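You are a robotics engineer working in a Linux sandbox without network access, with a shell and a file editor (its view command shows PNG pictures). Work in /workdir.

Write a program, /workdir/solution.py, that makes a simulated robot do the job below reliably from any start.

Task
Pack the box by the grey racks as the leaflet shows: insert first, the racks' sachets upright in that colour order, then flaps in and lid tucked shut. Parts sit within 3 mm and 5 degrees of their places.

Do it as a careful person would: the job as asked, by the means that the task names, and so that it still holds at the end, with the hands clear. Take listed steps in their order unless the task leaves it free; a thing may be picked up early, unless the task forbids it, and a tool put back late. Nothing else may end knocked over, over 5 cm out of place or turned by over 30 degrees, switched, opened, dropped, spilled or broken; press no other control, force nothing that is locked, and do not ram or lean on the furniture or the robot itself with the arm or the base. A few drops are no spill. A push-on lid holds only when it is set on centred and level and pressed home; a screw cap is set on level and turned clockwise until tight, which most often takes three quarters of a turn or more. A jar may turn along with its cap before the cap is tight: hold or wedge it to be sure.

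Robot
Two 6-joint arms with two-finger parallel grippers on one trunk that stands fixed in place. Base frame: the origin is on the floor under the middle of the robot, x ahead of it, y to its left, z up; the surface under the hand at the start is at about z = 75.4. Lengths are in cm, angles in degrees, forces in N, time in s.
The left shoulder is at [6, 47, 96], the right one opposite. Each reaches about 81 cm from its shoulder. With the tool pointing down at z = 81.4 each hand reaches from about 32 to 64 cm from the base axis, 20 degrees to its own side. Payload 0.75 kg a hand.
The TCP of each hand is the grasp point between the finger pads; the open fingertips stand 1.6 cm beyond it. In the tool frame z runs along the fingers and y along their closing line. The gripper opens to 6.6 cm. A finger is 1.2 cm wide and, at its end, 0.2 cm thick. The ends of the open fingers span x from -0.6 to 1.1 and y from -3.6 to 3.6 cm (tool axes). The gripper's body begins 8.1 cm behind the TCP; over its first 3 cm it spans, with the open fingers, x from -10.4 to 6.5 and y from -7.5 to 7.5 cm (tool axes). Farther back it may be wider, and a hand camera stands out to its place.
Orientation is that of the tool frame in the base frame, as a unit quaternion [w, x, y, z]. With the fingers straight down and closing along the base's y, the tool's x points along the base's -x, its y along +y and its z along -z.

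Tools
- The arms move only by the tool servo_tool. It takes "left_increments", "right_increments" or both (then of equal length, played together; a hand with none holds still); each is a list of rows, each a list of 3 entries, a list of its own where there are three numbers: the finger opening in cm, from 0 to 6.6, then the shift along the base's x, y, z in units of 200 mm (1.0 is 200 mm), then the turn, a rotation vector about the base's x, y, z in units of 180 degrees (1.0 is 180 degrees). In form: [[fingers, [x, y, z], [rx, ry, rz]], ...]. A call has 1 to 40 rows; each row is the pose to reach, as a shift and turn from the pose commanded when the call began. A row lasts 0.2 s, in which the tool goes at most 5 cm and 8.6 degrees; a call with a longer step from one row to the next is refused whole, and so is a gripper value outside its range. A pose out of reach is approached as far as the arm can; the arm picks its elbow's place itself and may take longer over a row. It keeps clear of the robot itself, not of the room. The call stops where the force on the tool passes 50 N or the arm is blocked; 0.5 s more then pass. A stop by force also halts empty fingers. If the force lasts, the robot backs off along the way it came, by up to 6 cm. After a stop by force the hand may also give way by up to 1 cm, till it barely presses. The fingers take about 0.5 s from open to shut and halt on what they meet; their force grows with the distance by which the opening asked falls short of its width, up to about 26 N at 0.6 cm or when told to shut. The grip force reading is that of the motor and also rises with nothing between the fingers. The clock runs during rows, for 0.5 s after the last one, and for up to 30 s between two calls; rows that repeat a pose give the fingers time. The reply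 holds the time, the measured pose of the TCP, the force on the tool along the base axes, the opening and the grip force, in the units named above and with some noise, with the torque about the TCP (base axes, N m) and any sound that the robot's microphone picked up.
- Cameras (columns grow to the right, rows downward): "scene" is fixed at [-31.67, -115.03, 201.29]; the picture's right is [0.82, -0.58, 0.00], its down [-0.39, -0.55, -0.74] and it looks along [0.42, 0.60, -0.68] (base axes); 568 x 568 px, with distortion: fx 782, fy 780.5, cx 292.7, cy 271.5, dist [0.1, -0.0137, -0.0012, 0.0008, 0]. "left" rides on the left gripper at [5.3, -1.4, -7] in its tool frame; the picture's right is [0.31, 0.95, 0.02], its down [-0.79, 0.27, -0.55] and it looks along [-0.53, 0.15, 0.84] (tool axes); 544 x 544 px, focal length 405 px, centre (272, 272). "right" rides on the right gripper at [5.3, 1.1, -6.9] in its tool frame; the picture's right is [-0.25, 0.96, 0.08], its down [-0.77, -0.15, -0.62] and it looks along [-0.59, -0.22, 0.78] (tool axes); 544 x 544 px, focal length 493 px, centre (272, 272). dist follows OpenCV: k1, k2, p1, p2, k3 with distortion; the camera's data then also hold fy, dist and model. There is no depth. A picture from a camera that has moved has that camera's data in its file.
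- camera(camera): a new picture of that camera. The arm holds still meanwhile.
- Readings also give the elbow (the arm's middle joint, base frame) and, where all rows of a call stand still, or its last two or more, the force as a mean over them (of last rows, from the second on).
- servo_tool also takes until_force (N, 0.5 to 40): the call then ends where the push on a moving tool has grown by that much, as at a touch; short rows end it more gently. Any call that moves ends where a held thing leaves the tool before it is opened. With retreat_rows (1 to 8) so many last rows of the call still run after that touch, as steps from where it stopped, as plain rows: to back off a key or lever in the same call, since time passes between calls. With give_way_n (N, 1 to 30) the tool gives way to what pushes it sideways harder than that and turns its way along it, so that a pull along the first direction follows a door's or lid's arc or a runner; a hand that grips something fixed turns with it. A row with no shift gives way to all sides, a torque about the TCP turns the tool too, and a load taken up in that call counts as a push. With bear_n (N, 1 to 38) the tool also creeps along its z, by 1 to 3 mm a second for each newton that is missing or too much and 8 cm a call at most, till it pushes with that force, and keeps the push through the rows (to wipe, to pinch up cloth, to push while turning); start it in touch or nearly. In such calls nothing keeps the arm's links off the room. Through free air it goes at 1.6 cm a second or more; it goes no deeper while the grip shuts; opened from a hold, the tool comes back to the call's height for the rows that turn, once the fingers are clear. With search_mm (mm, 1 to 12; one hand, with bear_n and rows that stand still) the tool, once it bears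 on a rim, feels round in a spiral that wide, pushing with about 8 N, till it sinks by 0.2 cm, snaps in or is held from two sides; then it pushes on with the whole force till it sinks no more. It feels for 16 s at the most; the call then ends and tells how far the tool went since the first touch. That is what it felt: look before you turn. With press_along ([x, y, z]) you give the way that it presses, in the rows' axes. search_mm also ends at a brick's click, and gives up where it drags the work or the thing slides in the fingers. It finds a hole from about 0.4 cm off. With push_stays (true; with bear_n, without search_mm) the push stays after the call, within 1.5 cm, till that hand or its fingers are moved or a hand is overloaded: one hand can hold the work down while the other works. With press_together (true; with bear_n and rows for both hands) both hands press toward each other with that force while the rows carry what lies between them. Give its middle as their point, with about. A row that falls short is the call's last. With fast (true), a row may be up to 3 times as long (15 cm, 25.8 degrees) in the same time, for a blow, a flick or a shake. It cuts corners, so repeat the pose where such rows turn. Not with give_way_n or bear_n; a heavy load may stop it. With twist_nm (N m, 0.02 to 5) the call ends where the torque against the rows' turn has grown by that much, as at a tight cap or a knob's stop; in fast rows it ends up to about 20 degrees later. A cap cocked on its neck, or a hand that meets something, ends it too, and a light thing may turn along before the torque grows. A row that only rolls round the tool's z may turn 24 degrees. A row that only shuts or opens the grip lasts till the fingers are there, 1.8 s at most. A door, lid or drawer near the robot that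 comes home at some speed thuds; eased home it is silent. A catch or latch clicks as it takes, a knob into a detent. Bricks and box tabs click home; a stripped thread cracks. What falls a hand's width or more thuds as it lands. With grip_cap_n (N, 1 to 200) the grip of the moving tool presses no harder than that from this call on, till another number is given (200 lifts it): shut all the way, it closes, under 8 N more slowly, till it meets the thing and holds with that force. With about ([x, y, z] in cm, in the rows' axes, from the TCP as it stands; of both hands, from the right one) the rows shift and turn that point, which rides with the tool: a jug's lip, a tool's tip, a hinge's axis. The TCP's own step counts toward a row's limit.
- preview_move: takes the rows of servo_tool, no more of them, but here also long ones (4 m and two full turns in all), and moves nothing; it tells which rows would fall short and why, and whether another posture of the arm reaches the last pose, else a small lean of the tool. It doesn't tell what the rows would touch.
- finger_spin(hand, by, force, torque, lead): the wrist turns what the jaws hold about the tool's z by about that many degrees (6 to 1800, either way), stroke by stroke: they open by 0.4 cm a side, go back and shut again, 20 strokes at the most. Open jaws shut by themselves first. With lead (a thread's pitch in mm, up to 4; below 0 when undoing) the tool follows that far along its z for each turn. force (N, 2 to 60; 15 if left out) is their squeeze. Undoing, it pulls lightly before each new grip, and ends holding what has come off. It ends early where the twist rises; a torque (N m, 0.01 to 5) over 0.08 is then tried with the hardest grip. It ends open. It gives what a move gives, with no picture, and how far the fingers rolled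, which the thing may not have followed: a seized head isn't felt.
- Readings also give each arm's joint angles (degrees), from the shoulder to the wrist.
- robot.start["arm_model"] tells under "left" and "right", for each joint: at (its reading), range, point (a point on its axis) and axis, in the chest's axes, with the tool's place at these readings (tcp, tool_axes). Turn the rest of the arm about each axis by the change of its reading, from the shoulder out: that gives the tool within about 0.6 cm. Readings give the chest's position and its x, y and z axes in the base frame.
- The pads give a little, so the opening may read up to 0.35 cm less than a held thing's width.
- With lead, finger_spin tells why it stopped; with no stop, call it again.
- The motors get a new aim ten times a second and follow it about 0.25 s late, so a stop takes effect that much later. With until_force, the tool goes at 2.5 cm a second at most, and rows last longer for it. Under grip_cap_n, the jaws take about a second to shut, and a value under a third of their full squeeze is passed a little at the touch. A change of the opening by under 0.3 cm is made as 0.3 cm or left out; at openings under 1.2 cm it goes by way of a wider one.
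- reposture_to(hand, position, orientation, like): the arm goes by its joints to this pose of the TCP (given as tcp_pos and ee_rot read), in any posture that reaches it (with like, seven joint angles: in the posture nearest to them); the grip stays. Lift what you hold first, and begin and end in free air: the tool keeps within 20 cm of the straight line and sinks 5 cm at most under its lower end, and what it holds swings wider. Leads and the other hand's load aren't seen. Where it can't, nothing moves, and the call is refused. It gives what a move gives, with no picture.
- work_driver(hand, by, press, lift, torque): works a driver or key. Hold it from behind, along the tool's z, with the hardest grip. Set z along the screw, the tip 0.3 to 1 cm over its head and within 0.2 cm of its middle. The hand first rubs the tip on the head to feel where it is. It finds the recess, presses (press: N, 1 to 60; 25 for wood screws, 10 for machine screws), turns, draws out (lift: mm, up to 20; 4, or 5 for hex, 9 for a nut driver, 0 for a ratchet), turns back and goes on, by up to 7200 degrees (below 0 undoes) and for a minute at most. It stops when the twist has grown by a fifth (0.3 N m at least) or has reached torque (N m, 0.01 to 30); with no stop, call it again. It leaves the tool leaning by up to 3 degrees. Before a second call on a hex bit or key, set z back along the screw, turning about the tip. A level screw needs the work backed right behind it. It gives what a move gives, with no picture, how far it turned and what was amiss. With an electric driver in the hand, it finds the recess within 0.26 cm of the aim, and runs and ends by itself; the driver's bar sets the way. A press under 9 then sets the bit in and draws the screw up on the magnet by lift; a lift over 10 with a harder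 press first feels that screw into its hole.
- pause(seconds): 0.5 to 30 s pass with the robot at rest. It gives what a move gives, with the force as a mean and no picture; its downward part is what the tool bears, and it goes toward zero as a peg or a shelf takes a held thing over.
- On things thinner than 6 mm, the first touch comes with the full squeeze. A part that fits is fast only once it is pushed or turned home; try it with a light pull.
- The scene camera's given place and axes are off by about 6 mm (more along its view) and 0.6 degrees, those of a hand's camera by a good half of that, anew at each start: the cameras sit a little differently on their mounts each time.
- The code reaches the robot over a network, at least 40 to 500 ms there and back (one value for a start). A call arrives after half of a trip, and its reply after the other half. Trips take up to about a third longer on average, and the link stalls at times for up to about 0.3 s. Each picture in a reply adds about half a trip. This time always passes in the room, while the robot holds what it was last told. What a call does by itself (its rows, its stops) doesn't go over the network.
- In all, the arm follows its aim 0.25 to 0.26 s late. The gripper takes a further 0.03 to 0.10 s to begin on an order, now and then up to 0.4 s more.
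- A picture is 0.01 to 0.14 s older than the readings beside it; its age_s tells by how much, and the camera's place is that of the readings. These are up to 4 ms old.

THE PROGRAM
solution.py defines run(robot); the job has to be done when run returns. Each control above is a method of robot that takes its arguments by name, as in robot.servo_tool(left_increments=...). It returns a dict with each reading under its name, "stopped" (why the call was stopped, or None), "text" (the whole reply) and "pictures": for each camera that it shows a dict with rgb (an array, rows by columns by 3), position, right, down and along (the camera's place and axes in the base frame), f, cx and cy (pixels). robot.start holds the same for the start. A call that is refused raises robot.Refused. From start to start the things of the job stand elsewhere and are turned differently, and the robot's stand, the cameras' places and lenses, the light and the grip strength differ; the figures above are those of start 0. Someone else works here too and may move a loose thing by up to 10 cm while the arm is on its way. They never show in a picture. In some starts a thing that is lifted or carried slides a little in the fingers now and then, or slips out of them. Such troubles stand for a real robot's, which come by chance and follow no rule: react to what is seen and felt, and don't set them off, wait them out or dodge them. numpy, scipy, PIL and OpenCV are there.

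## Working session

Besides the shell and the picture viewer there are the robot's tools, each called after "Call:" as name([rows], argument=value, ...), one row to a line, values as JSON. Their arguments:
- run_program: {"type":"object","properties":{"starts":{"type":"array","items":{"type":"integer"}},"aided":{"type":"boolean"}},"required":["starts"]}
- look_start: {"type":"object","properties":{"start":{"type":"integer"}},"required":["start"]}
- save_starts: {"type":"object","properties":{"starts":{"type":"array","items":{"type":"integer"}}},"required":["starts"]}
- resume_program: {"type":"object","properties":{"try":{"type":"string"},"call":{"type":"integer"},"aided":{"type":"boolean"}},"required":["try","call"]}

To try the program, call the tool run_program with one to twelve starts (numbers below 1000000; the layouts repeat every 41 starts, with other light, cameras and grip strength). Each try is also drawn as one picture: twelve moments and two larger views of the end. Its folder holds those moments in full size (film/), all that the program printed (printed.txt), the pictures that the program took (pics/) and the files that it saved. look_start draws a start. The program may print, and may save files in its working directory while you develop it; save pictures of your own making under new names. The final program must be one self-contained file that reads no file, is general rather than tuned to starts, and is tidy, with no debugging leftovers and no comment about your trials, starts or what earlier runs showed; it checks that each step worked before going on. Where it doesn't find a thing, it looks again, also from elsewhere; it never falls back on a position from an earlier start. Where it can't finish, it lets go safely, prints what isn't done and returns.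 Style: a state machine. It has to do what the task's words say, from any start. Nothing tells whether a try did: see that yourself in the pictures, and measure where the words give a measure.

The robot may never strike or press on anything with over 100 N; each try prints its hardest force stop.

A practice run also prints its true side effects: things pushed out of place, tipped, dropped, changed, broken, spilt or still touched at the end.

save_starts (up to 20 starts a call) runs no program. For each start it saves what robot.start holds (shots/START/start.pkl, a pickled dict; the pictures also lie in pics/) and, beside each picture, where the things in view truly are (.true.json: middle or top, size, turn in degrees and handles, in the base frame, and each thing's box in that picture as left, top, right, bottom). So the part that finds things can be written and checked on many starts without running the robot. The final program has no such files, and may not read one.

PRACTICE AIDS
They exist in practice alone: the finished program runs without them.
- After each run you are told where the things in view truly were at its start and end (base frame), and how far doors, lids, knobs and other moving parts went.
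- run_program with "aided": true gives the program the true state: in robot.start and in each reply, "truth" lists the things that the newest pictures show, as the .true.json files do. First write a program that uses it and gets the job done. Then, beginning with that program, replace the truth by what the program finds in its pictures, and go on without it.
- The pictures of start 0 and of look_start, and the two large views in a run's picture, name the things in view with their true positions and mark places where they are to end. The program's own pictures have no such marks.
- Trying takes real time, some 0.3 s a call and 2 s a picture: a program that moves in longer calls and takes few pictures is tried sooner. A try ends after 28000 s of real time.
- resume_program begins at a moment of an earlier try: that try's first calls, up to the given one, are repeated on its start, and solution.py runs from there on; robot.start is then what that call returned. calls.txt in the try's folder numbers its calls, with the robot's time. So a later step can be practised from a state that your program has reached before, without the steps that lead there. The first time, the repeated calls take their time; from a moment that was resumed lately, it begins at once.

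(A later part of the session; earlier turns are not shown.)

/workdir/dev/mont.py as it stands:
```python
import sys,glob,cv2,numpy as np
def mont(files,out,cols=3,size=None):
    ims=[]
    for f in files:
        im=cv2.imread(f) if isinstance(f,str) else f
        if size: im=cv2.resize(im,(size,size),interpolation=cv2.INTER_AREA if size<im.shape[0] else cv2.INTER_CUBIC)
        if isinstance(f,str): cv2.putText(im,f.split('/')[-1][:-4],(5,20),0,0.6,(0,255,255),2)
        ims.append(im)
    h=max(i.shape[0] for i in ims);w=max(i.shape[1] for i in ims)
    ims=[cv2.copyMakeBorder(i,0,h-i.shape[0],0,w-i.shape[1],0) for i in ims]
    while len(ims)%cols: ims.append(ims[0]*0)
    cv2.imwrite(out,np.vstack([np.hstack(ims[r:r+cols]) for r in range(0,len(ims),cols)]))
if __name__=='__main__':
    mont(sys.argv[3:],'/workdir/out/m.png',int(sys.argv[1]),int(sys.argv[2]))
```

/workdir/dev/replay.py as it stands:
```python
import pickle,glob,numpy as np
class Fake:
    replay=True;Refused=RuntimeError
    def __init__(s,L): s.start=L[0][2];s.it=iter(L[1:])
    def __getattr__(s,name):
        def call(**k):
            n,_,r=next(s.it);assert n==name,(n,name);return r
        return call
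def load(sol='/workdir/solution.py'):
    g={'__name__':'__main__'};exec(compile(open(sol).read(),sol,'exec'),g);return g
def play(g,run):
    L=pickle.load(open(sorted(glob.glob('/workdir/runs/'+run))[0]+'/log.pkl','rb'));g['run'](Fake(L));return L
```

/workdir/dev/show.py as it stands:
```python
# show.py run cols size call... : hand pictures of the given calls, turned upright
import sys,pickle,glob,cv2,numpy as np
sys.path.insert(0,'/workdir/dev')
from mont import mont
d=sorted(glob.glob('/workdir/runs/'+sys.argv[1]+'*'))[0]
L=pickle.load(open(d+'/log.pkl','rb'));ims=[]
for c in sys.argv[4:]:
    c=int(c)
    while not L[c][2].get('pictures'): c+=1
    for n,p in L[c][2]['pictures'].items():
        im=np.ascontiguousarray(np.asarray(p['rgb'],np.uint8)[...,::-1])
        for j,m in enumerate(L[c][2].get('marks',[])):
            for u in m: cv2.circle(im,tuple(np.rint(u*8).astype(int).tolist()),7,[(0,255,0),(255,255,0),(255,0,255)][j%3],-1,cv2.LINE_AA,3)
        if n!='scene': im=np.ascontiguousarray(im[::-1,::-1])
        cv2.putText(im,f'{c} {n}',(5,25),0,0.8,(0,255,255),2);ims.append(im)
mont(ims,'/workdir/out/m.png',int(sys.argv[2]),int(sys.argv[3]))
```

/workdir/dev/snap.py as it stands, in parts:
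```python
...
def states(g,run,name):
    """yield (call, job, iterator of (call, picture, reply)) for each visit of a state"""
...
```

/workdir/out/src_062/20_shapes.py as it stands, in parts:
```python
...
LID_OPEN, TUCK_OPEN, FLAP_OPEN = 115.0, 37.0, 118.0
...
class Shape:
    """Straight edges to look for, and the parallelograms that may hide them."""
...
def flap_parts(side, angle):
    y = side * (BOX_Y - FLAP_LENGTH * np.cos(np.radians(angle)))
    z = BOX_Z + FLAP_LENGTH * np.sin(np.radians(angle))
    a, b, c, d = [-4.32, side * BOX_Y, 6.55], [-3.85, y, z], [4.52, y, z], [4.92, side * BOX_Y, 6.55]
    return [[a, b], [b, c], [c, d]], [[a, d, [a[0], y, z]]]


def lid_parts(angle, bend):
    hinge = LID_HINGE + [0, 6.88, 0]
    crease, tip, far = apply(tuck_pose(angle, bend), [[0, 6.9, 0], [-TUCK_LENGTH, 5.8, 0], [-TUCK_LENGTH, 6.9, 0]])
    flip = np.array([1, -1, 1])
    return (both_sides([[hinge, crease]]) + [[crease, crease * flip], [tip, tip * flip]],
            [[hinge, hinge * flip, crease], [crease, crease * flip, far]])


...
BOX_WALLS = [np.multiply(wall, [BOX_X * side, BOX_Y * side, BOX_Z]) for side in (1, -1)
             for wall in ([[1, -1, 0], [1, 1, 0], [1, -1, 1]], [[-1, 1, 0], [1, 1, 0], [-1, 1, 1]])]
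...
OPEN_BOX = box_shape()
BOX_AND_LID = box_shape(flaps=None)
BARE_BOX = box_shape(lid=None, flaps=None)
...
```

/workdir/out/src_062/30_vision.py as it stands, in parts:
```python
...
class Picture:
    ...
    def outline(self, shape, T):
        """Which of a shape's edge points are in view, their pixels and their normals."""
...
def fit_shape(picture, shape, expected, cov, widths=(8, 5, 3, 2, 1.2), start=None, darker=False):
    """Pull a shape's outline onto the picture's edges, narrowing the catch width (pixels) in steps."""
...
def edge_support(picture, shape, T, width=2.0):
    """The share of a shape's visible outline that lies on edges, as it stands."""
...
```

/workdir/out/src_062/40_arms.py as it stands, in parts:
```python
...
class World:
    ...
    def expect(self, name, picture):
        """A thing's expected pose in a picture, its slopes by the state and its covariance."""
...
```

```bash
cd /workdir && cat src/30_vision.py
```

```text
# ---------------------------------------------------------------- pictures

class Picture:
    """A hand camera's picture, with the joint readings at which it was taken."""

    def __init__(self, raw, hand, joints):
        self.hand, self.joints = hand, joints
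        self.rgb = cv2.GaussianBlur(np.asarray(raw["rgb"], np.float32), (0, 0), 0.8)
        self.log = np.log(self.rgb + 60)
        self.focal = raw["f"]
        self.centre = np.array([raw["cx"], raw["cy"]]) - 0.5
        self.free = np.ones(self.rgb.shape[:2], np.uint8)

    def project(self, points):
        """Pixels of points that are given in the camera's axes."""
        return self.centre + self.focal * points[..., :2] / np.maximum(points[..., 2:], 0.3)

    def cover(self, points, margin=6):
        """Ignore what lies behind the convex body with these corners."""
        hull = cv2.convexHull(np.rint(self.project(points)).astype(np.int32))
        cv2.fillConvexPoly(self.free, hull, 0)
        cv2.polylines(self.free, [hull], True, 0, 2 * margin)

    def without(self, *bodies):
        picture = copy.copy(self)
        picture.free = self.free.copy()
        for points in bodies:
            picture.cover(points)
        return picture

    def at(self, image, uv):
        rows, columns = self.free.shape
        return image[np.rint(uv[..., 1]).astype(int).clip(0, rows - 1),
                     np.rint(uv[..., 0]).astype(int).clip(0, columns - 1)]

    def shows(self, uv):
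        within = (uv > 3).all(-1) & (uv < np.array(self.free.shape[::-1]) - 4).all(-1)
        return within & (self.at(self.free, uv) > 0)

    def outline(self, shape, T):
        """Which of a shape's edge points are in view, their pixels and their normals."""
        points = apply(T, shape.points)
        uv = self.project(points)
        seen = self.shows(uv) & (points[:, 2] > 1)
        seen[seen] = ~shape.hides(shape.points[seen], inv(T)[:3, 3])
        tangent = unit(self.project(apply(T, (shape.points + 0.01 * shape.along)[seen])) - uv[seen])
        return seen, uv[seen], tangent[:, ::-1] * [1, -1]

    def edges_near(self, uv, normal, reach, length, darker=False):
        """Offsets and weights of the edges that cross each normal within reach."""
        steps = np.arange(-reach - 2.0, reach + 3)
        line = uv[:, None] + normal[:, None] * steps[:, None]
        profile = 0
        for aside in np.linspace(-length, length, 5):
            grid = (line + aside * (normal[:, ::-1] * [-1, 1])[:, None]).astype(np.float32)
            profile = profile + cv2.remap(self.log, grid, None, cv2.INTER_LINEAR, borderMode=cv2.BORDER_REPLICATE) / 5
        change = profile[:, 2:] - profile[:, :-2]
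        strength = norm(change) / np.sqrt(3)
        if darker:
            strength *= change.sum(-1) < 0
        before, here, after = strength[:, :-2], strength[:, 1:-1], strength[:, 2:]
        peak = (here > before) & (here >= after) & self.shows(line[:, 2:-2])
        offset = steps[2:-2] + peak * 0.5 * (before - after) / np.minimum(before - 2 * here + after, -1e-6)
        return offset, peak * here ** 3 / (here ** 3 + 0.025 ** 3) * (1 + 4 * np.minimum(here, 0.25))

    @cached_property
    def lines(self):
        """For each of eight directions, how clearly an edge that runs that way passes near each pixel."""
        dx, dy = (cv2.Sobel(self.log, -1, *order, scale=0.25) for order in ((1, 0), (0, 1)))
        maps = []
        for angle in np.arange(8) * np.pi / 8:
            c, s = float(np.cos(angle)), float(np.sin(angle))
            end = np.rint([5 * c, 5 * s]).astype(int)
            kernel = cv2.line(np.zeros((11, 11), np.float32), (5 - end).tolist(), (5 + end).tolist(), 1)
            across = norm(cv2.filter2D(c * dy - s * dx, -1, kernel / kernel.sum()))
            along = cv2.filter2D(norm(c * dx + s * dy), -1, kernel / kernel.sum())
            clear = np.maximum(across - 1.5 * along, 0) * self.free
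            near = cv2.dilate(clear / (clear + 0.03), cv2.getStructuringElement(cv2.MORPH_ELLIPSE, (9, 9)))
            maps.append(cv2.GaussianBlur(near, (0, 0), 3))
        return np.stack(maps, -1)

    @cached_property
    def white(self):
        """The colour of the picture's lighter half."""
        pixels = self.rgb[self.free > 0][::7]
        return np.median(pixels[pixels.sum(1) >= np.median(pixels.sum(1))], axis=0)

    @cached_property
    def hsv(self):
        return cv2.cvtColor(self.rgb / self.white, cv2.COLOR_RGB2HSV)

    @cached_property
    def vivid(self):
        _, saturation, value = cv2.split(self.hsv)
        return ramp(saturation, 0.15, 0.45) * ramp(saturation * value, 0.05, 0.15) * self.free

    @cached_property
    def dark(self):
        return ramp(self.hsv[..., 2], 0.6, 0.4) * (1 - self.vivid) * self.free

    def tone(self, hue, T):
        """How strongly each pixel has the very colour of the sachet at T, whatever its brightness."""
        chroma = np.log(self.rgb / self.white + 0.05)
        chroma -= chroma.mean(2, keepdims=True)
        uv = self.project(apply(T, SACHET_BORDER))
        own = np.float32(unit(self.at(self.tint(hue), uv) @ self.at(chroma, uv)))
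        return np.maximum(chroma @ own - 1.5 * norm(np.cross(chroma, own)), 0)

    def tint(self, hue):
        return self.vivid * ramp(np.abs(wrap(self.hsv[..., 0] - hue)), *hue_tolerance(hue))


def ramp(x, zero, one):
    return np.clip((x - zero) / (one - zero), 0, 1)


def same_colour(hue, other):
    return abs(wrap(hue - other)) < 0.7 * hue_tolerance(other)[0]


def hue_tolerance(hue):
    """Red, orange and yellow lie close together; green and purple have room."""
    return (22, 9) if abs(wrap(hue - 25)) < 50 else (45, 22)


@dataclass
class Fit:
    pose: np.ndarray      # of the shape, in the camera's axes
    change: np.ndarray    # shift and turn from the expected pose, in the shape's axes
    cov: np.ndarray
    support: float        # the share of the visible outline that lies on edges
    count: int            # the number of visible outline points


def nudged(T, change):
    return T @ pose(change[3:], change[:3])


def difference(A, B):
    """The change that nudges A into B."""
    step = inv(A) @ B
    return np.r_[step[:3, 3], turn_of(step)]


def fit_shape(picture, shape, expected, cov, widths=(8, 5, 3, 2, 1.2), start=None, darker=False):
    """Pull a shape's outline onto the picture's edges, narrowing the catch width (pixels) in steps."""
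    change = np.zeros(6) if start is None else difference(expected, start)
    prior = np.linalg.inv(cov)
    for width in widths:
        seen, uv, normal = picture.outline(shape, nudged(expected, change))
        if len(uv) < 12:
            return Fit(expected, np.zeros(6), cov, 0.0, len(uv))
        offset, weight = picture.edges_near(uv, normal, int(3 * width + 2), min(3 + width, 8), darker)
        slopes = [picture.project(apply(nudged(expected, change + d), shape.points[seen])) - uv
                  for d in 1e-3 * np.eye(6)]
        J = (np.array(slopes) * normal).sum(-1).T / 1e-3
        step = np.zeros(6)
        for _ in range(8):
            pull = weight * np.exp(-0.5 * ((offset - (J @ step)[:, None]) / width) ** 2)
            total = pull.sum(1) + 1e-9
            trust = total / (total + 0.15)
            weighted = J.T * trust / (2 * width) ** 2
            info = weighted @ J + prior
            step = np.linalg.solve(info, weighted @ ((pull * offset).sum(1) / total) - prior @ change)
        change = change + step
    return Fit(nudged(expected, change), change, np.linalg.inv(info), trust.mean(), len(uv))


def spread(*sigmas):
    return np.diag(np.square(np.array(sigmas, float)))


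def camera_on_hand(picture, given, opening):
    """The camera's true pose in tool axes, from where the fingers show in its picture, or None."""
    shape = finger_shape(opening)
    seen, _, normal = picture.outline(shape, inv(given))
    offsets = np.array(list(itertools.product(np.arange(-1.35, 1.4, 0.15), repeat=3)))
    uv = picture.project(apply(inv(given), shape.points[seen] + offsets[:, None]))
    grey = picture.log.mean(2)
    contrast = picture.at(grey, uv - 5 * normal) - picture.at(grey, uv + 5 * normal)
    start = inv(given) @ shift(*offsets[contrast.clip(-0.3, 0.3).mean(1).argmax()])
    about_camera = np.array([difference(inv(given), inv(moved(given, d[:3], d[3:]))) for d in 0.01 * np.eye(6)]).T
    cov = about_camera @ spread(30, 30, 38, 22, 22, 22) @ about_camera.T
    fit = fit_shape(picture, shape, inv(given), cov, (5, 3, 2, 1, 1), start, darker=True)
    return inv(fit.pose) if fit.support > 0.7 else None


def scan(score, T, spans, step, turn_step):
    """Score all poses on a grid round T. Gives their changes from T and their scores, the best first."""
    ticks = [np.linspace(-span, span, 2 * int(np.ceil(span / size)) + 1)
             for span, size in zip(spans, [step] * 3 + [turn_step] * 3)]
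    shifts, turns = (np.array(list(itertools.product(*part))) for part in (ticks[:3], ticks[3:]))
    offsets = (shifts @ T[:3, :3].T)[:, None]
    scores = np.array([score(T @ pose(turn), offsets) for turn in turns])
    turn, place = np.unravel_index(np.argsort(-scores, axis=None)[:3000], scores.shape)
    return np.hstack([shifts[place], turns[turn]]), scores[turn, place]


def line_score(picture, shape, unseen):
    """A score for scan: how well a shape's edges lie on the picture's lines."""
    def score(T, offsets):
        chosen = np.flatnonzero(~shape.hides(shape.points, inv(T)[:3, 3]))
        chosen = chosen[::1 + len(chosen) // 90]
        points = apply(T, shape.points[chosen]) + offsets
        uv = picture.project(points)
        run = picture.project(points + 0.1 * shape.along[chosen] @ T[:3, :3].T) - uv
        direction = np.rint(np.arctan2(run[..., 1], run[..., 0]) * 8 / np.pi).astype(int) % 8
        found = np.take_along_axis(picture.at(picture.lines, uv), direction[..., None], -1)[..., 0]
        return np.where(picture.shows(uv), found, unseen).mean(1)
    return score


def search_shape(picture, shape, T, spans, past=None, tries=12):
    """The best fit of a shape anywhere within the spans round T, and how good it is."""
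    there = line_score(picture, shape, 0.25)
    beyond = line_score(picture, past, 0.3) if past else lambda T, offsets: np.zeros(len(offsets))
    changes, _ = scan(lambda *where: there(*where) - 0.3 * beyond(*where), T, spans, 0.8, 6)
    found = []
    while len(changes) and len(found) < tries:
        fit = fit_shape(picture, shape, nudged(T, changes[0]), spread(1, 1, 1.2, 3, 3, 4), (6, 4, 3, 2, 1.2))
        in_view = fit.count / np.sum(~shape.hides(shape.points, inv(fit.pose)[:3, 3]))
        found.append((fit.support - 0.25 * (1 - in_view) - 0.15 * beyond(fit.pose, np.zeros((1, 1, 3)))[0], fit))
        apart = changes - changes[0]
        changes = changes[(norm(apart[:, :3]) > 0.9 + 0.15 * len(found)) | (np.abs(wrap(apart[:, 5])) > 15)]
    quality, fit = max(found, key=lambda item: item[0])
    return fit, quality


def edge_support(picture, shape, T, width=2.0):
    """The share of a shape's visible outline that lies on edges, as it stands."""
    _, uv, normal = picture.outline(shape, T)
    if len(uv) < 8:
        return 0.0
    offset, weight = picture.edges_near(uv, normal, int(3 * width), 6)
    total = (weight * np.exp(-0.5 * (offset / width) ** 2)).max(1)
    return np.mean(total / (total + 0.5))


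def patch_score(picture, probes):
    """A score for scan: the weighted means of images at sets of points."""
    def score(T, offsets):
        total = 0
        for image, points, weight in probes:
            uv = picture.project(apply(T, points) + offsets)
            total = total + weight * (picture.at(image, uv) * picture.shows(uv)).mean(1)
        return total
    return score


def search_rack(picture, T, spans, slots=range(5)):
    """A rack: coloured sachets in these slots between dark blocks, on a light table."""
    tops = lattice(np.linspace(-3, 3, 4), RACK_PITCH * (2 - np.array(slots)), 6.4)
    body = np.vstack([lattice([-2, 0, 2], RACK_PITCH * np.arange(-1.5, 2), 2.9), lattice(-3.3, np.arange(-7, 8, 2), 0.5)])
    around = np.vstack([lattice(-5.2, np.arange(-7, 8, 2), 0), lattice([-3, 0, 3], [-9.3, 9.3], 0),
                        lattice(8, RACK_PITCH * np.arange(-1.5, 2), 0)])
    score = patch_score(picture, [(cv2.dilate(picture.vivid, np.ones((5, 5))), tops, 0.4), (picture.dark, body, 0.3),
                                  (ramp(picture.hsv[..., 2], 0.4, 0.6) * (1 - picture.vivid), around, 0.3)])
    changes, scores = scan(score, T, spans, 0.6, 5)
    return nudged(T, changes[0]), scores[0]


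def search_sachet(picture, hue, T, spans):
    """A sachet's pose near T and how clear it is, from the upper half of its coloured border."""
    sides = [(lattice(np.linspace(-4.4, 4.4, 23), 0, 0), (1, 0, 0), (0, 0, 1))]
    sides += [(lattice(end * SACHET_X, 0, -np.arange(0.3, 3.2, 0.3)), (0, 0, 1), (end, 0, 0)) for end in (1, -1)]
    tint, spans = picture.tint(hue), np.array(spans, float)
    for step, turn_step, margin in ((0.3, 4, 0.3), (0.08, 1, 0.14)):
        inner, outer = [], []
        for points, along, out in sides:
            across = unit(np.cross(along, points - inv(T)[:3, 3]))
            across *= np.sign(across @ out)[:, None]
            inner.append(points - margin * np.array(out))
            outer.append(points + margin * (np.array(out) + across * (1 - across @ out)[:, None]))
        image = cv2.GaussianBlur(tint, (0, 0), 0.3 * margin * picture.focal / norm(T[:3, 3]))
        score = patch_score(picture, [(image, np.vstack(inner), 1), (image, np.vstack(outer), -0.8)])
        changes, scores = scan(score, T, spans, step, turn_step)
        T, spans = nudged(T, changes[0]), np.minimum(spans, [0.32] * 3 + [3] * 3)
    return T, scores[0]


def fit_sachet(picture, hue, expected, cov, start):
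    """Fit a sachet's outline to those edges alone at which its colour ends."""
    toned = copy.copy(picture)
    toned.log = np.dstack([picture.tone(hue, start) * (-0.3 if inv(start)[1, 3] > 0 else 0.3)] * 3)
    return fit_shape(toned, SACHET, expected, cov, (12, 8, 5, 3, 2.5), start, darker=True)


def top_edge(picture, hue, T):
    """How far to the side of T a sachet's top edge lies, seen edge-on from above, and how clear it is."""
    image = cv2.GaussianBlur(picture.tint(hue), (0, 0), 0.05 * picture.focal / norm(T[:3, 3]))
    xs = np.linspace(-3.6, 4.2, 40)
    score = patch_score(picture, [(image, lattice(xs, [-0.06, 0.06], -0.2), 1), (image, lattice(xs, [-0.3, 0.3], -0.2), -0.7)])
    changes, scores = scan(score, T @ shift(y=-0.6), (0, 1.25, 0, 0, 0, 3), 0.02, 1)
    return changes[0][1] - 0.6, scores[0]


def side_edges(picture, hue, T):
    """How far along its length from T a sachet lies, by the upper part of its two ends; None if that isn't clear."""
    image, ends = picture.tone(hue, T), []
    full = np.percentile(picture.at(image, picture.project(apply(T, SACHET_BORDER))), 75)
    image = np.sqrt(np.clip(image / (full + 1e-3), 0, 1))
    for end in (1, -1):
        inner, outer = (lattice(end * (SACHET_X + side * np.array([0.05, 0.1, 0.15])), 0, np.linspace(-1, -0.1, 10))
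                        for side in (-1, 1))
        changes, scores = scan(patch_score(picture, [(image, inner, 1), (image, outer, -1)]), T, (0.56, 0, 0, 0, 0, 0), 0.02, 1)
        if scores[0] > 0.15:
            ends.append(changes[0][0])
    return np.mean(ends) if len(ends) == 2 and np.ptp(ends) < 0.4 else None


def hue_at(picture, points):
    """The mean hue of the coloured ones among these points (camera axes), and how coloured they are."""
    uv = picture.project(points)
    hue, saturation, value = picture.at(picture.hsv, uv).T
    mean = np.mean(picture.shows(uv) * saturation ** 3 * np.minimum(value, 0.5) * np.exp(1j * np.radians(hue)))
    return np.degrees(np.angle(mean)), abs(mean)


def name_colours(hues, each):
    """Share the colours out among these hues, so many of each."""
    names = list(HUES) * each
    cost = np.square(wrap(np.array(hues)[:, None] - [HUES[name] for name in names]))
    return [names[i] for i in linear_sum_assignment(cost)[1]]


def icon_hue(picture, points):
    """The hue of a small coloured mark that lies among these points (camera axes) on a pale ground."""
    pixels = picture.at(picture.rgb, picture.project(points)) / picture.white
    chroma = np.log(pixels + 0.1) - np.log(pixels + 0.1).mean(1, keepdims=True)
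    mark = pixels[np.argsort(norm(chroma - np.median(chroma, axis=0)))[-len(points) // 25:]].mean(0)
    mark /= np.median(pixels, axis=0) ** 0.75
    return cv2.cvtColor(mark[None, None], cv2.COLOR_RGB2HSV)[0, 0, 0]
```

```bash
cd /workdir && cat dev/snap.py; python3 dev/show.py 062_start239 3 520 191 223 225; python3 - <<'E'
import glob,re,numpy as np
from collections import defaultdict
D=defaultdict(list)
for d in sorted(glob.glob('/workdir/runs/06[0-2]*')):
    st=None
    for l in open(d+'/notes.txt'):
        m=re.search(r'== (\w+)',l)
        if m: st=m.group(1);continue
        m=re.search(r'measure box \w+ (\S+)( \d+)?',l)
        if m: D[st].append(0 if m.group(1)=='FAIL' else float(m.group(1)))
for k,v in D.items():
    v=np.array(v);print(k,len(v),'fail',(v==0).sum(),np.percentile(v[v>0],[1,5,25,50,75]))
E
```

```text
import sys,io,pickle,glob,numpy as np
sys.path.insert(0,'/workdir/dev')
from replay import load
np.set_printoptions(precision=2,suppress=True,linewidth=200)
class F:
    Refused=RuntimeError
    def __init__(s,L): s.start=L[0][2]
    def camera(s,camera): return s.reply
def states(g,run,name):
    """yield (call, job, iterator of (call, picture, reply)) for each visit of a state"""
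    d=sorted(glob.glob('/workdir/runs/'+run))[0];L=pickle.load(open(d+'/log.pkl','rb'));S=pickle.load(open(d+'/snaps.pkl','rb'));ks=sorted(S)
    for c,e in zip(ks,ks[1:]+[len(L)-1]):
        if S[c][0]!=name: continue
        f=F(L);g['_REC']=g['_Rec'](f);job=g['_U'](io.BytesIO(S[c][1])).load()
        def pics():
            for i in range(c+1,e+1):
                n,k,r=L[i]
                if n=='servo_tool' and 'refused' not in r:
                    for h,a in job.rig.arms.items():
                        b=a.joints;a.read(r);job.world.hand_went(h,np.abs(a.joints-b).max())
                elif n=='camera': f.reply=r;yield i,job.scene.look(k['camera']),r
        yield c,job,pics()
survey 168 fail 22 [0.7415 0.82   0.85   0.87   0.88  ]
place_box 115 fail 1 [0.7913 0.82   0.85   0.87   0.89  ]
set_insert 194 fail 26 [0.6401 0.7635 0.84   0.86   0.88  ]
check_insert 41 fail 1 [0.81   0.8195 0.8475 0.86   0.8725]
aim_sachet 1115 fail 49 [0.76 0.8  0.84 0.86 0.88]
check_sachet 1151 fail 69 [0.75 0.77 0.83 0.86 0.88]
check_flaps 100 fail 22 [0.7377 0.76   0.8    0.83   0.86  ]
check_lid 238 fail 13 [0.75 0.78 0.84 0.88 0.91]
recover 42 fail 6 [0.747 0.76  0.825 0.845 0.86 ]
```

View /workdir/out/m.png

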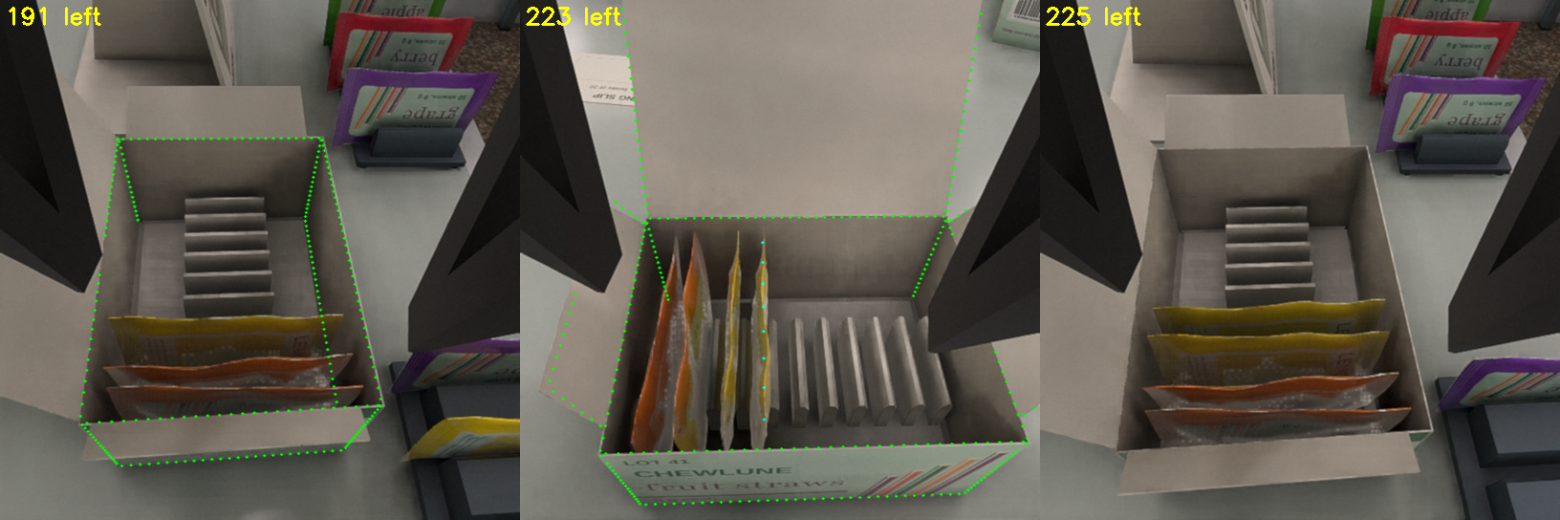

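```bash
cd /workdir && grep -h -A1 "  lid " runs/06[0-2]*/notes.txt | grep -v "^--" | paste - - | awk '{print $4,$5,$7,$12,$14}' | sort -n -k4 | awk '{printf "%s | ", $0} END{print ""}'; for d in runs/06[0-2]*; do echo -n "${d##*start} "; grep SACHETS $d/notes.txt | tail -1 | cut -d' ' -f6- ; done
```

```text
0 0.54 0.19 -0.00 90.00 | 0 0.63 0.45 -0.00 90.00 | 0 0.64 0.26 -0.00 90.10 | 0 0.65 0.15 -0.00 90.10 | 0 0.65 0.29 -0.00 90.10 | 0 0.66 0.43 -0.00 90.00 | 0 0.69 0.34 -0.00 90.00 | 0 0.69 0.35 -0.00 90.00 | 0 0.70 0.47 -0.00 89.90 | 0 0.71 0.27 -0.00 90.00 | 0 0.72 0.26 -0.00 90.00 | 0 0.73 0.25 -0.00 90.00 | 0 0.73 0.31 -0.00 90.00 | 0 0.74 0.29 -0.00 90.10 | 0 0.74 0.29 -0.00 90.10 | 0 0.74 0.30 -0.00 90.00 | 0 0.74 0.30 0.00 90.10 | 0 0.74 0.31 -0.00 90.00 | 0 0.74 0.33 -0.00 90.00 | 0 0.74 0.36 -0.00 90.00 | 0 0.74 0.43 -0.00 90.00 | 0 0.74 0.44 -0.00 90.00 | 0 0.75 0.19 -0.00 90.00 | 0 0.75 0.22 -0.00 89.90 | 0 0.75 0.25 -0.00 90.00 | 0 0.75 0.28 -0.00 89.90 | 0 0.75 0.31 -0.00 90.00 | 0 0.75 0.32 -0.00 90.00 | 0 0.75 0.33 -0.00 90.10 | 0 0.75 0.37 -0.00 90.10 | 0 0.75 0.45 -0.00 90.00 | 0 0.75 0.50 -0.00 90.00 | 0 0.75 0.50 -0.00 90.00 | 0 0.76 0.24 -0.00 90.00 | 0 0.76 0.29 -0.00 89.90 | 0 0.76 0.29 -0.00 90.00 | 0 0.76 0.31 -0.00 89.90 | 0 0.76 0.31 -0.00 90.00 | 0 0.76 0.31 -0.00 90.00 | 0 0.76 0.31 -0.00 90.00 | 0 0.76 0.33 -0.00 90.00 | 0 0.76 0.37 -0.00 90.00 | 0 0.76 0.40 -0.00 90.00 | 0 0.76 0.42 -0.00 89.90 | 0 0.76 0.44 -0.00 90.00 | 0 0.77 0.37 -0.00 90.00 | 0 0.77 0.44 -0.00 90.00 | 0 0.61 0.19 0.30 90.30 | 0 0.70 0.44 0.40 90.40 | 0 0.72 0.22 0.80 90.80 | 0 0.72 0.78 1.00 37.50 | 1 0.77 0.28 1.50 91.40 | 1 0.73 0.33 2.00 91.90 | 0 0.68 0.22 2.10 91.90 | 2 0.74 0.43 3.00 92.70 | 1 0.65 0.21 4.70 93.70 | 3 0.69 0.50 4.80 93.80 | 4 0.75 0.29 4.90 93.90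 | 5 0.68 0.11 5.00 93.90 | 5 0.69 0.44 5.00 93.90 | 6 0.69 0.26 5.00 93.90 | 5 0.76 0.36 5.10 93.90 | 5 0.76 0.36 5.10 94.00 | 5 0.77 0.25 5.20 94.10 | 5 0.76 0.34 5.30 94.10 | 7 0.66 0.74 7.90 41.10 | 7 0.69 0.78 8.00 40.90 | 12 0.72 0.79 13.00 41.40 | 13 0.73 0.73 14.00 37.20 | 14 0.72 0.78 14.30 41.30 | 14 0.73 0.76 14.40 36.30 | 18 0.64 0.74 18.20 38.20 | 18 0.74 0.79 18.30 36.40 | 18 0.48 0.70 18.90 41.30 | 18 0.62 0.76 18.90 41.30 | 22 0.70 0.78 22.00 37.60 | 22 0.75 0.79 22.10 36.40 | 22 0.73 0.80 22.80 42.10 | 23 0.69 0.76 23.00 39.10 | 23 0.68 0.77 23.70 41.70 | 24 0.71 0.77 24.10 34.60 | 24 0.72 0.79 24.90 35.70 | 25 0.67 0.75 25.00 36.50 | 25 0.65 0.75 25.10 41.70 | 25 0.72 0.78 25.10 40.50 | 25 0.74 0.78 25.40 35.50 | 25 0.74 0.79 25.40 40.10 | 25 0.74 0.76 25.60 36.30 | 27 0.58 0.67 25.90 34.50 | 26 0.66 0.77 26.60 40.00 | 27 0.68 0.78 27.30 34.80 | 27 0.75 0.79 27.40 40.00 | 27 0.73 0.79 27.70 39.20 | 28 0.65 0.77 28.10 39.50 | 27 0.62 0.76 28.20 42.10 | 28 0.70 0.78 28.20 39.30 | 28 0.68 0.79 28.30 39.10 | 28 0.72 0.78 28.40 39.20 | 28 0.72 0.79 28.50 39.20 | 29 0.68 0.78 29.00 37.20 | 29 0.67 0.78 29.60 36.30 | 29 0.71 0.79 29.60 37.60 | 29 0.73 0.78 29.70 39.30 | 30 0.71 0.77 29.80 35.10 | 31 0.70 0.76 31.20 36.90 | 31 0.74 0.80 31.40 39.30 | 31 0.70 0.75 32.10 39.10 | 34 0.68 0.78 33.80 35.70 | 34 0.72 0.78 34.20 41.80 | 0 0.59 0.36 133.50 38.00 | 0 0.60 0.34 133.50 38.00 | 
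205 0(-0.00 -0.05 nan) 1(-0.02 0.03 nan) 2(-0.05 -0.09 -0) 3(0.03 -0.02 nan) 4(0.01 -0.04 nan) 5(-0.02 -0.16 -0) 6(0.16 -0.09 nan) 7(-0.06 -0.01 nan) 8(0.12 0.17 8) 9(0.10 0.04 8) ins [-0.1  -0.1   1.52]
206 0(0.00 -0.05 nan) 1(0.02 -0.07 nan) 2(0.04 0.01 nan) 3(0.17 0.09 4) 4(-0.01 -0.04 nan) 5(0.01 -0.16 -8) 6(0.03 0.01 -0) 7(0.16 -0.11 -7) 8(0.18 0.17 8) 9(-0.00 0.04 nan) ins [0.1  0.   1.52]
207 0(0.00 -0.11 -1) 1(0.03 -0.04 nan) 2(0.15 0.04 5) 3(0.20 -0.08 nan) 4(0.02 0.07 5) 5(0.05 0.04 7) 6(-0.00 -0.09 -0) 7(-0.05 -0.23 -5) 8(0.15 0.06 8) 9(-0.28 -0.31 -11) ins [-0.01  0.1   1.52]
208 0(0.43 0.07 -0) 1(0.09 -0.11 -6) 2(0.28 0.21 8) 3(0.06 0.11 nan) 4(0.06 0.06 nan) 5(0.08 0.11 0) 6(0.16 -0.06 -8) 7(0.20 0.09 -0) 8(0.22 0.14 7) 9(-0.17 0.18 8) ins [ 0.   -0.    1.55]
209 0(-0.15 0.16 6) 1(-0.19 0.06 nan) 2(-0.09 0.12 nan) 3(-0.21 0.14 nan) 4(-0.16 0.02 -0) 5(0.08 -0.16 -8) 6(-0.18 0.10 5) 7(0.02 0.14 7) 8(0.00 0.14 8) 9(-0.14 0.06 nan) ins [-0.12 -0.07  1.51]
210 0(-0.12 0.01 -5) 1(-0.16 -0.03 -7) 2(-0.22 0.07 6) 3(-0.13 -0.16 -8) 4(-0.23 0.08 6) 5(-0.00 -0.11 -8) 6(-0.11 0.12 8) 7(-0.31 0.18 9) 8(-0.17 0.04 6) 9(-0.23 0.14 8) ins [-0.05 -0.09  1.46]
211 0(-0.00 -0.17 -7) 1(0.06 -0.16 -7) 2(0.03 -0.16 nan) 3(-0.10 -0.16 -8) 4(0.07 -0.15 -7) 5(0.04 -0.15 -7) 6(-0.01 0.15 7) 7(0.06 0.15 8) 8(0.13 0.16 8) 9(-0.00 0.06 nan) ins [0.09 0.11 1.59]
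212 0(-0.13 -0.14 -8) 1(-0.14 -0.06 -6) 2(-0.07 -0.10 -7) 3(0.10 -0.15 -7) 4(0.09 -0.07 -5) 5(0.04 -0.19 -8) 6(0.03 -0.11 -6) 7(0.10 -0.15 -5) 8(0.22 0.11 6) 9(-0.02 0.02 nan) ins [-0.12 -0.08  1.57]
213 0(-0.08 0.08 0) 1(-0.07 0.05 0) 2(-0.05 0.02 nan) 3(0.05 -0.12 -8) 4(-0.03 -0.13 -8) 5(0.02 0.03 nan) 6(0.12 -0.11 -5) 7(-0.04 0.09 nan) 8(0.09 0.15 8) 9(0.10 0.02 2) ins [ 0.   -0.    1.55]
214 0(0.37 -0.07 -5) 1(-0.01 0.06 -1) 2(0.11 0.07 nan) 3(0.13 0.07 nan) 4(0.13 -0.02 nan) 5(0.04 -0.10 -7) 6(0.16 -0.10 -6) 7(-0.02 -0.07 -5) 8(0.11 0.13 9) 9(-0.08 0.05 7) ins [-0.01 -0.1   1.46]
215 216 0(-0.20 0.04 nan) 1(-0.13 -0.11 -8) 2(-0.05 -0.05 -4) 3(-0.07 0.01 nan) 4(0.01 -0.03 -2) 5(-0.12 -0.17 -5) 6(-0.04 -0.11 -6) 7(-0.05 0.15 6) 8(0.02 0.10 7) 9(-0.10 0.06 7) ins [-0.1  -0.1   1.58]
217 0(0.14 -0.16 -9) 1(0.14 -0.09 -8) 2(0.16 0.20 9) 3(0.28 0.07 nan) 4(0.19 0.19 9) 5(0.14 0.17 8) 6(0.17 0.10 nan) 7(0.26 0.11 nan) 8(0.12 0.14 8) 9(0.20 0.16 9) ins [ 0.17 -0.1   1.61]
218 0(0.15 0.12 7) 1(0.01 -0.03 -0) 2(0.19 0.08 7) 3(-0.03 -0.01 5) 4(0.23 0.05 8) 5(-0.15 0.07 7) 6(0.18 0.07 5) 7(-0.01 -0.16 -0) 8(0.14 0.09 8) 9(0.12 0.10 8) ins [0.12 0.16 1.51]
219 0(-0.27 -0.25 -8) 1(-0.27 -0.20 -8) 2(-0.28 0.05 0) 3(-0.26 -0.11 -7) 4(-0.24 -0.16 -9) 5(-0.23 -0.22 -8) 6(-0.24 0.03 0) 7(-0.24 0.08 9) 8(-0.13 0.13 11) 9(-0.22 0.07 8) ins [0.2  0.02 1.55]
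220 0(-0.02 -0.16 -10) 1(-0.01 -0.11 -7) 2(-0.04 -0.15 -6) 3(-0.04 0.12 4) 4(0.03 -0.18 -9) 5(0.12 0.05 0) 6(-0.09 0.09 8) 7(0.02 -0.12 -6) 8(0.07 0.02 6) 9(-0.01 0.11 7) ins [ 0.05 -0.13  1.48]
221 0(0.01 0.28 8) 1(-0.03 -0.12 -8) 2(-0.10 0.16 4) 3(0.26 -0.07 -8) 4(-0.08 0.10 4) 5(0.08 0.17 nan) 6(-0.02 0.13 2) 7(0.10 0.10 8) 8(0.04 0.16 8) 9(0.16 0.13 8) ins [ 0.05 -0.13  1.48]
222 0(0.07 0.20 8) 1(0.23 -0.10 nan) 2(0.18 0.06 nan) 3(0.04 0.05 2) 4(0.12 0.02 7) 5(-0.08 -0.08 -5) 6(-0.04 0.03 nan) 7(-0.18 0.02 2) 8(0.08 0.12 8) 9(-0.06 0.10 8) ins [-0.14 -0.04  1.52]
223 0(-0.21 0.15 6) 1(0.05 0.05 -1) 2(-0.10 -0.13 -6) 3(-0.24 0.09 nan) 4(-0.08 -0.00 nan) 5(-0.12 0.01 5) 6(-0.17 0.03 nan) 7(-0.10 0.14 7) 8(-0.15 0.15 9) 9(-0.19 0.06 7) ins [-0.   -0.1   1.56]
224 0(0.01 0.10 nan) 1(-0.05 -0.10 -6) 2(0.02 -0.12 -7) 3(-0.02 -0.13 -6) 4(0.24 -0.17 -6) 5(0.01 -0.16 -7) 6(0.19 0.01 nan) 7(0.05 0.01 nan) 8(0.03 0.10 8) 9(0.08 -0.01 nan) ins [-0.01 -0.1   1.57]
225 0(-0.05 -0.16 -10) 1(-0.11 -0.05 -6) 2(0.02 0.08 nan) 3(-0.01 -0.11 -8) 4(0.04 -0.09 -8) 5(-0.04 0.12 nan) 6(-0.08 0.02 nan) 7(-0.03 0.04 nan) 8(0.00 0.16 9) 9(-0.05 0.17 8) ins [-0.1  -0.01  1.48]
226 227 0(0.13 0.10 nan) 1(0.17 -0.10 -6) 2(0.03 -0.18 -7) 3(-0.01 -0.17 -6) 4(-0.05 -0.16 -6) 5(-0.08 -0.15 -5) 6(-0.02 -0.15 -7) 7(-0.16 -0.13 -6) 8(-0.07 0.07 5) 9(-0.03 -0.13 -7) ins [-0.1   0.01  1.52]
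228 0(0.10 -0.14 -7) 1(0.00 -0.11 -7) 2(-0.10 -0.18 -8) 3(0.00 0.15 7) 4(0.00 0.08 -0) 5(0.10 -0.08 -2) 6(0.10 -0.15 -5) 7(0.10 0.18 8) 8(-0.10 0.11 8) 9(0.00 0.04 8) ins [-0.1   0.    1.51]
229 0(-0.11 -0.06 -6) 1(-0.15 -0.10 -8) 2(-0.10 -0.14 -8) 3(-0.04 0.01 0) 4(0.11 -0.13 -7) 5(0.17 -0.18 -7) 6(0.13 -0.02 nan) 7(0.08 -0.06 nan) 8(0.05 0.10 8) 9(0.20 0.15 9) ins [-0.   -0.1   1.58]
230 0(0.20 0.12 nan) 1(0.22 0.06 nan) 2(0.15 0.10 0) 3(0.07 0.04 nan) 4(-0.01 -0.02 nan) 5(0.11 -0.08 nan) 6(0.13 -0.04 0) 7(0.05 0.10 6) 8(0.08 0.04 7) 9(-0.00 0.08 2) ins [ 0.   -0.1   1.53]
231 0(0.10 0.05 nan) 1(0.08 0.03 nan) 2(0.05 -0.09 -8) 3(0.33 0.08 -0) 4(0.21 0.06 5) 5(0.09 -0.06 -4) 6(0.17 -0.09 -7) 7(0.25 0.09 6) 8(0.22 0.07 nan) 9(0.10 0.05 1) ins [ 0.1  -0.    1.62]
232 0(0.20 0.11 nan) 1(0.18 0.10 2) 2(0.15 -0.11 -7) 3(0.13 -0.13 -6) 4(0.21 -0.14 -6) 5(0.09 0.04 2) 6(0.16 -0.17 -7) 7(0.15 0.12 7) 8(0.32 0.10 8) 9(0.20 0.09 9) ins [ 0.2  -0.    1.65]
233 0(0.05 0.01 nan) 1(0.02 -0.07 0) 2(-0.09 -0.04 nan) 3(-0.02 -0.14 -8) 4(0.01 0.07 6) 5(0.08 -0.03 nan) 6(0.13 -0.23 -7) 7(-0.06 -0.08 nan) 8(-0.06 0.04 6) 9(-0.05 0.15 9) ins [-0.12 -0.08  1.51]
234 0(-0.15 -0.12 -6) 1(-0.08 -0.08 -7) 2(-0.02 -0.04 nan) 3(0.03 -0.09 -8) 4(0.17 -0.17 -9) 5(0.04 -0.09 -7) 6(-0.09 -0.01 -0) 7(0.17 -0.00 nan) 8(-0.04 0.19 10) 9(0.11 0.12 8) ins [-0.02 -0.1   1.52]
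235 236 0(-0.20 -0.11 -6) 1(-0.12 -0.20 -6) 2(-0.05 -0.18 -6) 3(-0.17 -0.17 -7) 4(0.01 -0.16 -6) 5(-0.02 -0.14 -7) 6(-0.04 -0.13 -7) 7(-0.06 -0.22 -7) 8(0.02 0.09 6) 9(-0.01 -0.09 2) ins [-0.1  -0.1   1.62]
237 0(0.20 -0.15 -6) 2(0.05 -0.09 -6) 3(0.03 -0.02 nan) 4(0.11 -0.04 nan) 5(0.09 0.24 9) 6(0.16 -0.09 -5) 7(0.14 0.09 -0) 8(0.12 0.17 8) 9(0.10 0.04 -0) ins [-0.   -0.1   1.62]
238 0(0.09 0.19 9) 1(0.27 0.11 2) 2(0.06 0.16 8) 3(0.02 0.06 nan) 4(0.17 0.20 8) 5(-0.01 0.03 3) 6(0.11 0.07 nan) 7(-0.00 -0.23 -8) 8(0.08 0.04 7) 9(0.04 -0.07 nan) ins [ 0.09 -0.03  1.55]
239 240 0(-0.10 -0.24 -8) 1(-0.14 -0.07 nan) 2(0.01 -0.19 -7) 3(-0.14 -0.21 -6) 4(-0.08 -0.04 -4) 5(-0.02 -0.16 -5) 6(-0.07 -0.09 -5) 7(-0.20 0.09 9) 8(-0.25 0.07 8) 9(-0.09 0.14 9) ins [-0.1   0.1   1.62]
```

```bash
cd /workdir && python3 - <<'E'
import pickle,json
L=pickle.load(open('runs/062_start231/log.pkl','rb'))
T=[r['truth'] for _,_,r in L if r.get('truth')][-1]
for t in T:
    if any(w in t['name'] for w in ('insert','variety','orange')): print(json.dumps(t)[:700])
E
```

```text
{"name": "variety box", "centre": [42.0, -0.4, 77.9], "size": [14.1, 10.5, 6.6], "yaw": -89.0, "tilt": 0, "foot_top_z": [74.6, 81.2]}
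{"name": "slotted insert", "centre": [42.1, -0.4, 76.2], "size": [13.4, 9.8, 2.7], "yaw": 91.0, "tilt": 0, "foot_top_z": [74.8, 77.5]}
{"name": "orange sachet", "centre": [42.0, 4.1, 78.0], "corners": [[37.4, 4.1, 79.7], [37.4, 3.9, 80.9], [46.6, 3.9, 80.9], [46.7, 4.1, 75.0]], "top_z": 80.9}
{"name": "orange sachet", "centre": [42.0, 5.4, 78.0], "corners": [[37.3, 5.5, 75.0], [37.4, 5.2, 79.7], [46.6, 5.2, 80.9], [46.6, 5.7, 75.0]], "top_z": 80.9}
{"name": "variety box left dust flap", "centre": [42.2, 5.4, 81.2], "handles": [[42.0, 4.3, 81.3]], "moves": "turns", "axis": [-1.0, -0.02, 0.0], "pivot": [41.9, 6.6, 81.2], "now": 0.9, "shut_open": [0.0, 150.0]}
{"name": "variety box right dust flap", "centre": [42.4, -6.1, 81.2], "handles": [[42.1, -5.1, 81.3]], "moves": "turns", "axis": [1.0, 0.02, 0.0], "pivot": [42.2, -7.4, 81.2], "now": 0.9, "shut_open": [0.0, 150.0]}
```

```bash
cd /workdir && cat > dev/an49.py <<'E'
import sys
from snap import *
g=load(); globals().update({k:g[k] for k in 'Shape flap_parts lid_parts edge_support fit_shape BOX_WALLS OPEN_BOX TUCK_OPEN box_shape'.split()})
import time
A=np.arange(100,152,2)
SH={1:[Shape(flap_parts(1,a)[0],BOX_WALLS) for a in A],-1:[Shape(flap_parts(-1,a)[0],BOX_WALLS) for a in A],0:[Shape(lid_parts(a,TUCK_OPEN)[0],BOX_WALLS) for a in A]}
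out=[]
for run in sys.argv[1:]:
  for st in ('set_insert','check_insert','aim_sachet','check_sachet','check_flaps'):
    for c,job,pics in states(g,run,st):
        if job.scene.shapes['box'] is g['BOX_AND_LID']: continue
        for i,p,r in pics:
            e,_,cov=job.world.expect('box',p); f=fit_shape(p,OPEN_BOX,e,cov)
            if f.support<.55: continue
            for k,n in ((1,'left dust flap'),(-1,'right dust flap'),(0,'box lid')):
                t=[t['now'] for t in r.get('truth',[]) if t['name'].endswith(n)]
                if not t: continue
                S=[edge_support(p,s,f.pose) for s in SH[k]]; N=[len(p.outline(s,f.pose)[1]) for s in SH[k]]
                out.append((run,st,i,k,t[0],f.support,S,N))
pickle.dump(out,open('/workdir/out/hinges.pkl','wb'))
E
cd dev && time python3 an49.py 062_start233 062_start239 062_start231 062_start230 062_start240 061_start221 061_start225 && python3 - <<'E'
import pickle,numpy as np
O=pickle.load(open('/workdir/out/hinges.pkl','rb'));A=np.arange(100,152,2)
for kk in ((1,-1),(0,)):
  for nmin,smin,gain in ((8,.6,.15),(16,.6,.15),(20,.6,.15),(20,.65,.15),(20,.65,.2),(20,.65,.1)):
    bad=0;found=0;need=0;n=0;B=[]
    for run,st,i,k,t,fs,S,N in O:
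        if k not in kk: continue
        S=np.array(S);S2=S*(np.array(N)>=nmin);b=S2.argmax();n+=1
        t=t-(k==0)
        cur=np.interp(t,A,S)
        if S2[b]>max(smin,cur+gain) and abs(A[b]-t)>4: bad+=1;B.append((run[-3:],i,t,int(A[b]),round(float(S2[b]),2),round(float(cur),2)))
        t0=118 if k else 115
        if t-t0>6:
            need+=1; found+= S2[b]>max(smin,np.interp(t0,A,S)+gain) and abs(A[b]-t)<=4
    print(kk,nmin,smin,gain,'n',n,'bad',bad,'found',found,'of',need,B[:8])
E
```

```text
(1, -1) 8 0.6 0.15 n 846 bad 20 found 51 of 227 [('233', 356, 118.0, 146, 0.71, 0.53), ('233', 115, 133.7, 138, 0.78, 0.51), ('233', 369, 127.7, 110, 0.79, 0.63), ('233', 370, 133.7, 138, 0.75, 0.37), ('233', 401, 127.7, 114, 0.76, 0.56), ('239', 191, 128.0, 106, 0.79, 0.63), ('239', 255, 128.0, 102, 0.75, 0.58), ('239', 265, 128.0, 102, 0.77, 0.62)]
(1, -1) 16 0.6 0.15 n 846 bad 19 found 46 of 227 [('233', 356, 118.0, 146, 0.71, 0.53), ('233', 115, 133.7, 138, 0.78, 0.51), ('233', 369, 127.7, 110, 0.79, 0.63), ('233', 370, 133.7, 138, 0.75, 0.37), ('233', 401, 127.7, 114, 0.76, 0.56), ('239', 191, 128.0, 106, 0.79, 0.63), ('239', 255, 128.0, 102, 0.75, 0.58), ('239', 265, 128.0, 102, 0.77, 0.62)]
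(1, -1) 20 0.6 0.15 n 846 bad 20 found 35 of 227 [('233', 356, 118.0, 146, 0.71, 0.53), ('233', 388, 133.7, 124, 0.7, 0.52), ('233', 115, 133.7, 138, 0.78, 0.51), ('233', 369, 127.7, 110, 0.79, 0.63), ('233', 370, 133.7, 138, 0.75, 0.37), ('233', 401, 127.7, 114, 0.76, 0.56), ('233', 402, 133.7, 124, 0.71, 0.52), ('239', 191, 128.0, 106, 0.79, 0.63)]
(1, -1) 20 0.65 0.15 n 846 bad 18 found 29 of 227 [('233', 356, 118.0, 146, 0.71, 0.53), ('233', 388, 133.7, 124, 0.7, 0.52), ('233', 115, 133.7, 138, 0.78, 0.51), ('233', 369, 127.7, 110, 0.79, 0.63), ('233', 370, 133.7, 138, 0.75, 0.37), ('233', 401, 127.7, 114, 0.76, 0.56), ('233', 402, 133.7, 124, 0.71, 0.52), ('239', 191, 128.0, 106, 0.79, 0.63)]
(1, -1) 20 0.65 0.2 n 846 bad 6 found 25 of 227 [('233', 115, 133.7, 138, 0.78, 0.51), ('233', 370, 133.7, 138, 0.75, 0.37), ('231', 276, 118.0, 100, 0.71, 0.0), ('230', 380, 125.6, 118, 0.78, 0.58), ('230', 237, 125.6, 100, 0.77, 0.0), ('240', 231, 122.8, 102, 0.79, 0.0)]
(1, -1) 20 0.65 0.1 n 846 bad 33 found 36 of 227 [('233', 191, 133.7, 138, 0.78, 0.66), ('233', 194, 133.7, 138, 0.77, 0.62), ('233', 321, 133.7, 138, 0.77, 0.64), ('233', 356, 118.0, 146, 0.71, 0.53), ('233', 388, 133.7, 124, 0.7, 0.52), ('233', 115, 133.7, 138, 0.78, 0.51), ('233', 177, 133.7, 108, 0.79, 0.67), ('233', 241, 133.7, 100, 0.79, 0.66)]
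(0,) 8 0.6 0.15 n 396 bad 5 found 76 of 113 [('233', 337, 132.9, 140, 0.76, 0.58), ('233', 369, 132.9, 140, 0.74, 0.43), ('233', 401, 132.9, 142, 0.7, 0.28), ('225', 251, 124.1, 136, 0.64, 0.46), ('225', 280, 124.1, 130, 0.65, 0.49)]
(0,) 16 0.6 0.15 n 396 bad 0 found 75 of 113 []
(0,) 20 0.6 0.15 n 396 bad 0 found 69 of 113 []
(0,) 20 0.65 0.15 n 396 bad 0 found 63 of 113 []
(0,) 20 0.65 0.2 n 396 bad 0 found 56 of 113 []
(0,) 20 0.65 0.1 n 396 bad 0 found 67 of 113 []
real	0m27.121s
user	0m25.267s
sys	0m1.360s
```

```bash
cd /workdir && python3 - <<'E'
import pickle,numpy as np
O=pickle.load(open('/workdir/out/hinges.pkl','rb'));A=np.arange(100,152,2)
O.sort(key=lambda o:(o[0],o[2]))
for keep in (.5,.65,.8):
  for mode in ('zero','skip'):
    ev={};E={0:[],1:[]};B=[]
    for run,st,i,k,t,fs,S,N in O:
        e=ev.setdefault((run,k),np.exp(-.5*((A-(118 if k else 115))/2)**2)*.5)
        S=np.array(S)
        if mode=='zero' or S[e.argmax()]>0: e=ev[run,k]=keep*e+S
        d=A[e.argmax()]-t+(k==0);E[abs(k)].append(d)
        if abs(d)>4.5:B.append((run[-3:],i,k,t,int(A[e.argmax()])))
    print(keep,mode,[(np.round(np.mean(v),1),np.round(np.std(v),1),int((np.abs(v)>4.5).sum())) for v in E.values()],B[:14] if keep==.8 else '')
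E
```

```text
0.5 zero [(np.float64(1.2), np.float64(1.5), 4), (np.float64(0.0), np.float64(4.8), 87)] 
0.5 skip [(np.float64(1.3), np.float64(1.2), 2), (np.float64(0.4), np.float64(3.5), 45)] 
0.65 zero [(np.float64(1.3), np.float64(1.3), 2), (np.float64(-0.2), np.float64(3.6), 59)] 
0.65 skip [(np.float64(1.3), np.float64(1.2), 1), (np.float64(0.2), np.float64(2.6), 21)] 
0.8 zero [(np.float64(1.3), np.float64(1.1), 1), (np.float64(-0.2), np.float64(2.3), 32)] [('221', 113, -1, 118.0, 108), ('221', 126, -1, 118.0, 108), ('221', 129, -1, 118.0, 108), ('221', 131, -1, 118.0, 108), ('221', 140, -1, 118.0, 108), ('221', 142, -1, 118.0, 108), ('221', 143, -1, 118.0, 108), ('221', 208, -1, 118.0, 106), ('221', 209, -1, 118.0, 106), ('230', 172, -1, 118.0, 112), ('230', 385, 1, 125.6, 118), ('230', 397, 1, 125.6, 118), ('230', 399, 1, 125.6, 118), ('231', 243, -1, 118.0, 112)]
0.8 skip [(np.float64(1.3), np.float64(1.1), 1), (np.float64(0.0), np.float64(1.9), 14)] [('231', 369, -1, 131.1, 120), ('231', 371, -1, 131.1, 120), ('231', 372, -1, 131.1, 124), ('231', 385, -1, 131.1, 124), ('231', 390, -1, 131.1, 124), ('233', 85, 1, 133.7, 118), ('233', 85, 0, 133.6, 116), ('233', 98, 1, 133.7, 118), ('233', 101, 1, 133.7, 118), ('233', 103, 1, 133.7, 118), ('239', 120, 1, 128.0, 118), ('239', 122, 1, 128.0, 118), ('240', 188, -1, 118.0, 126), ('240', 197, -1, 118.0, 126)]
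```

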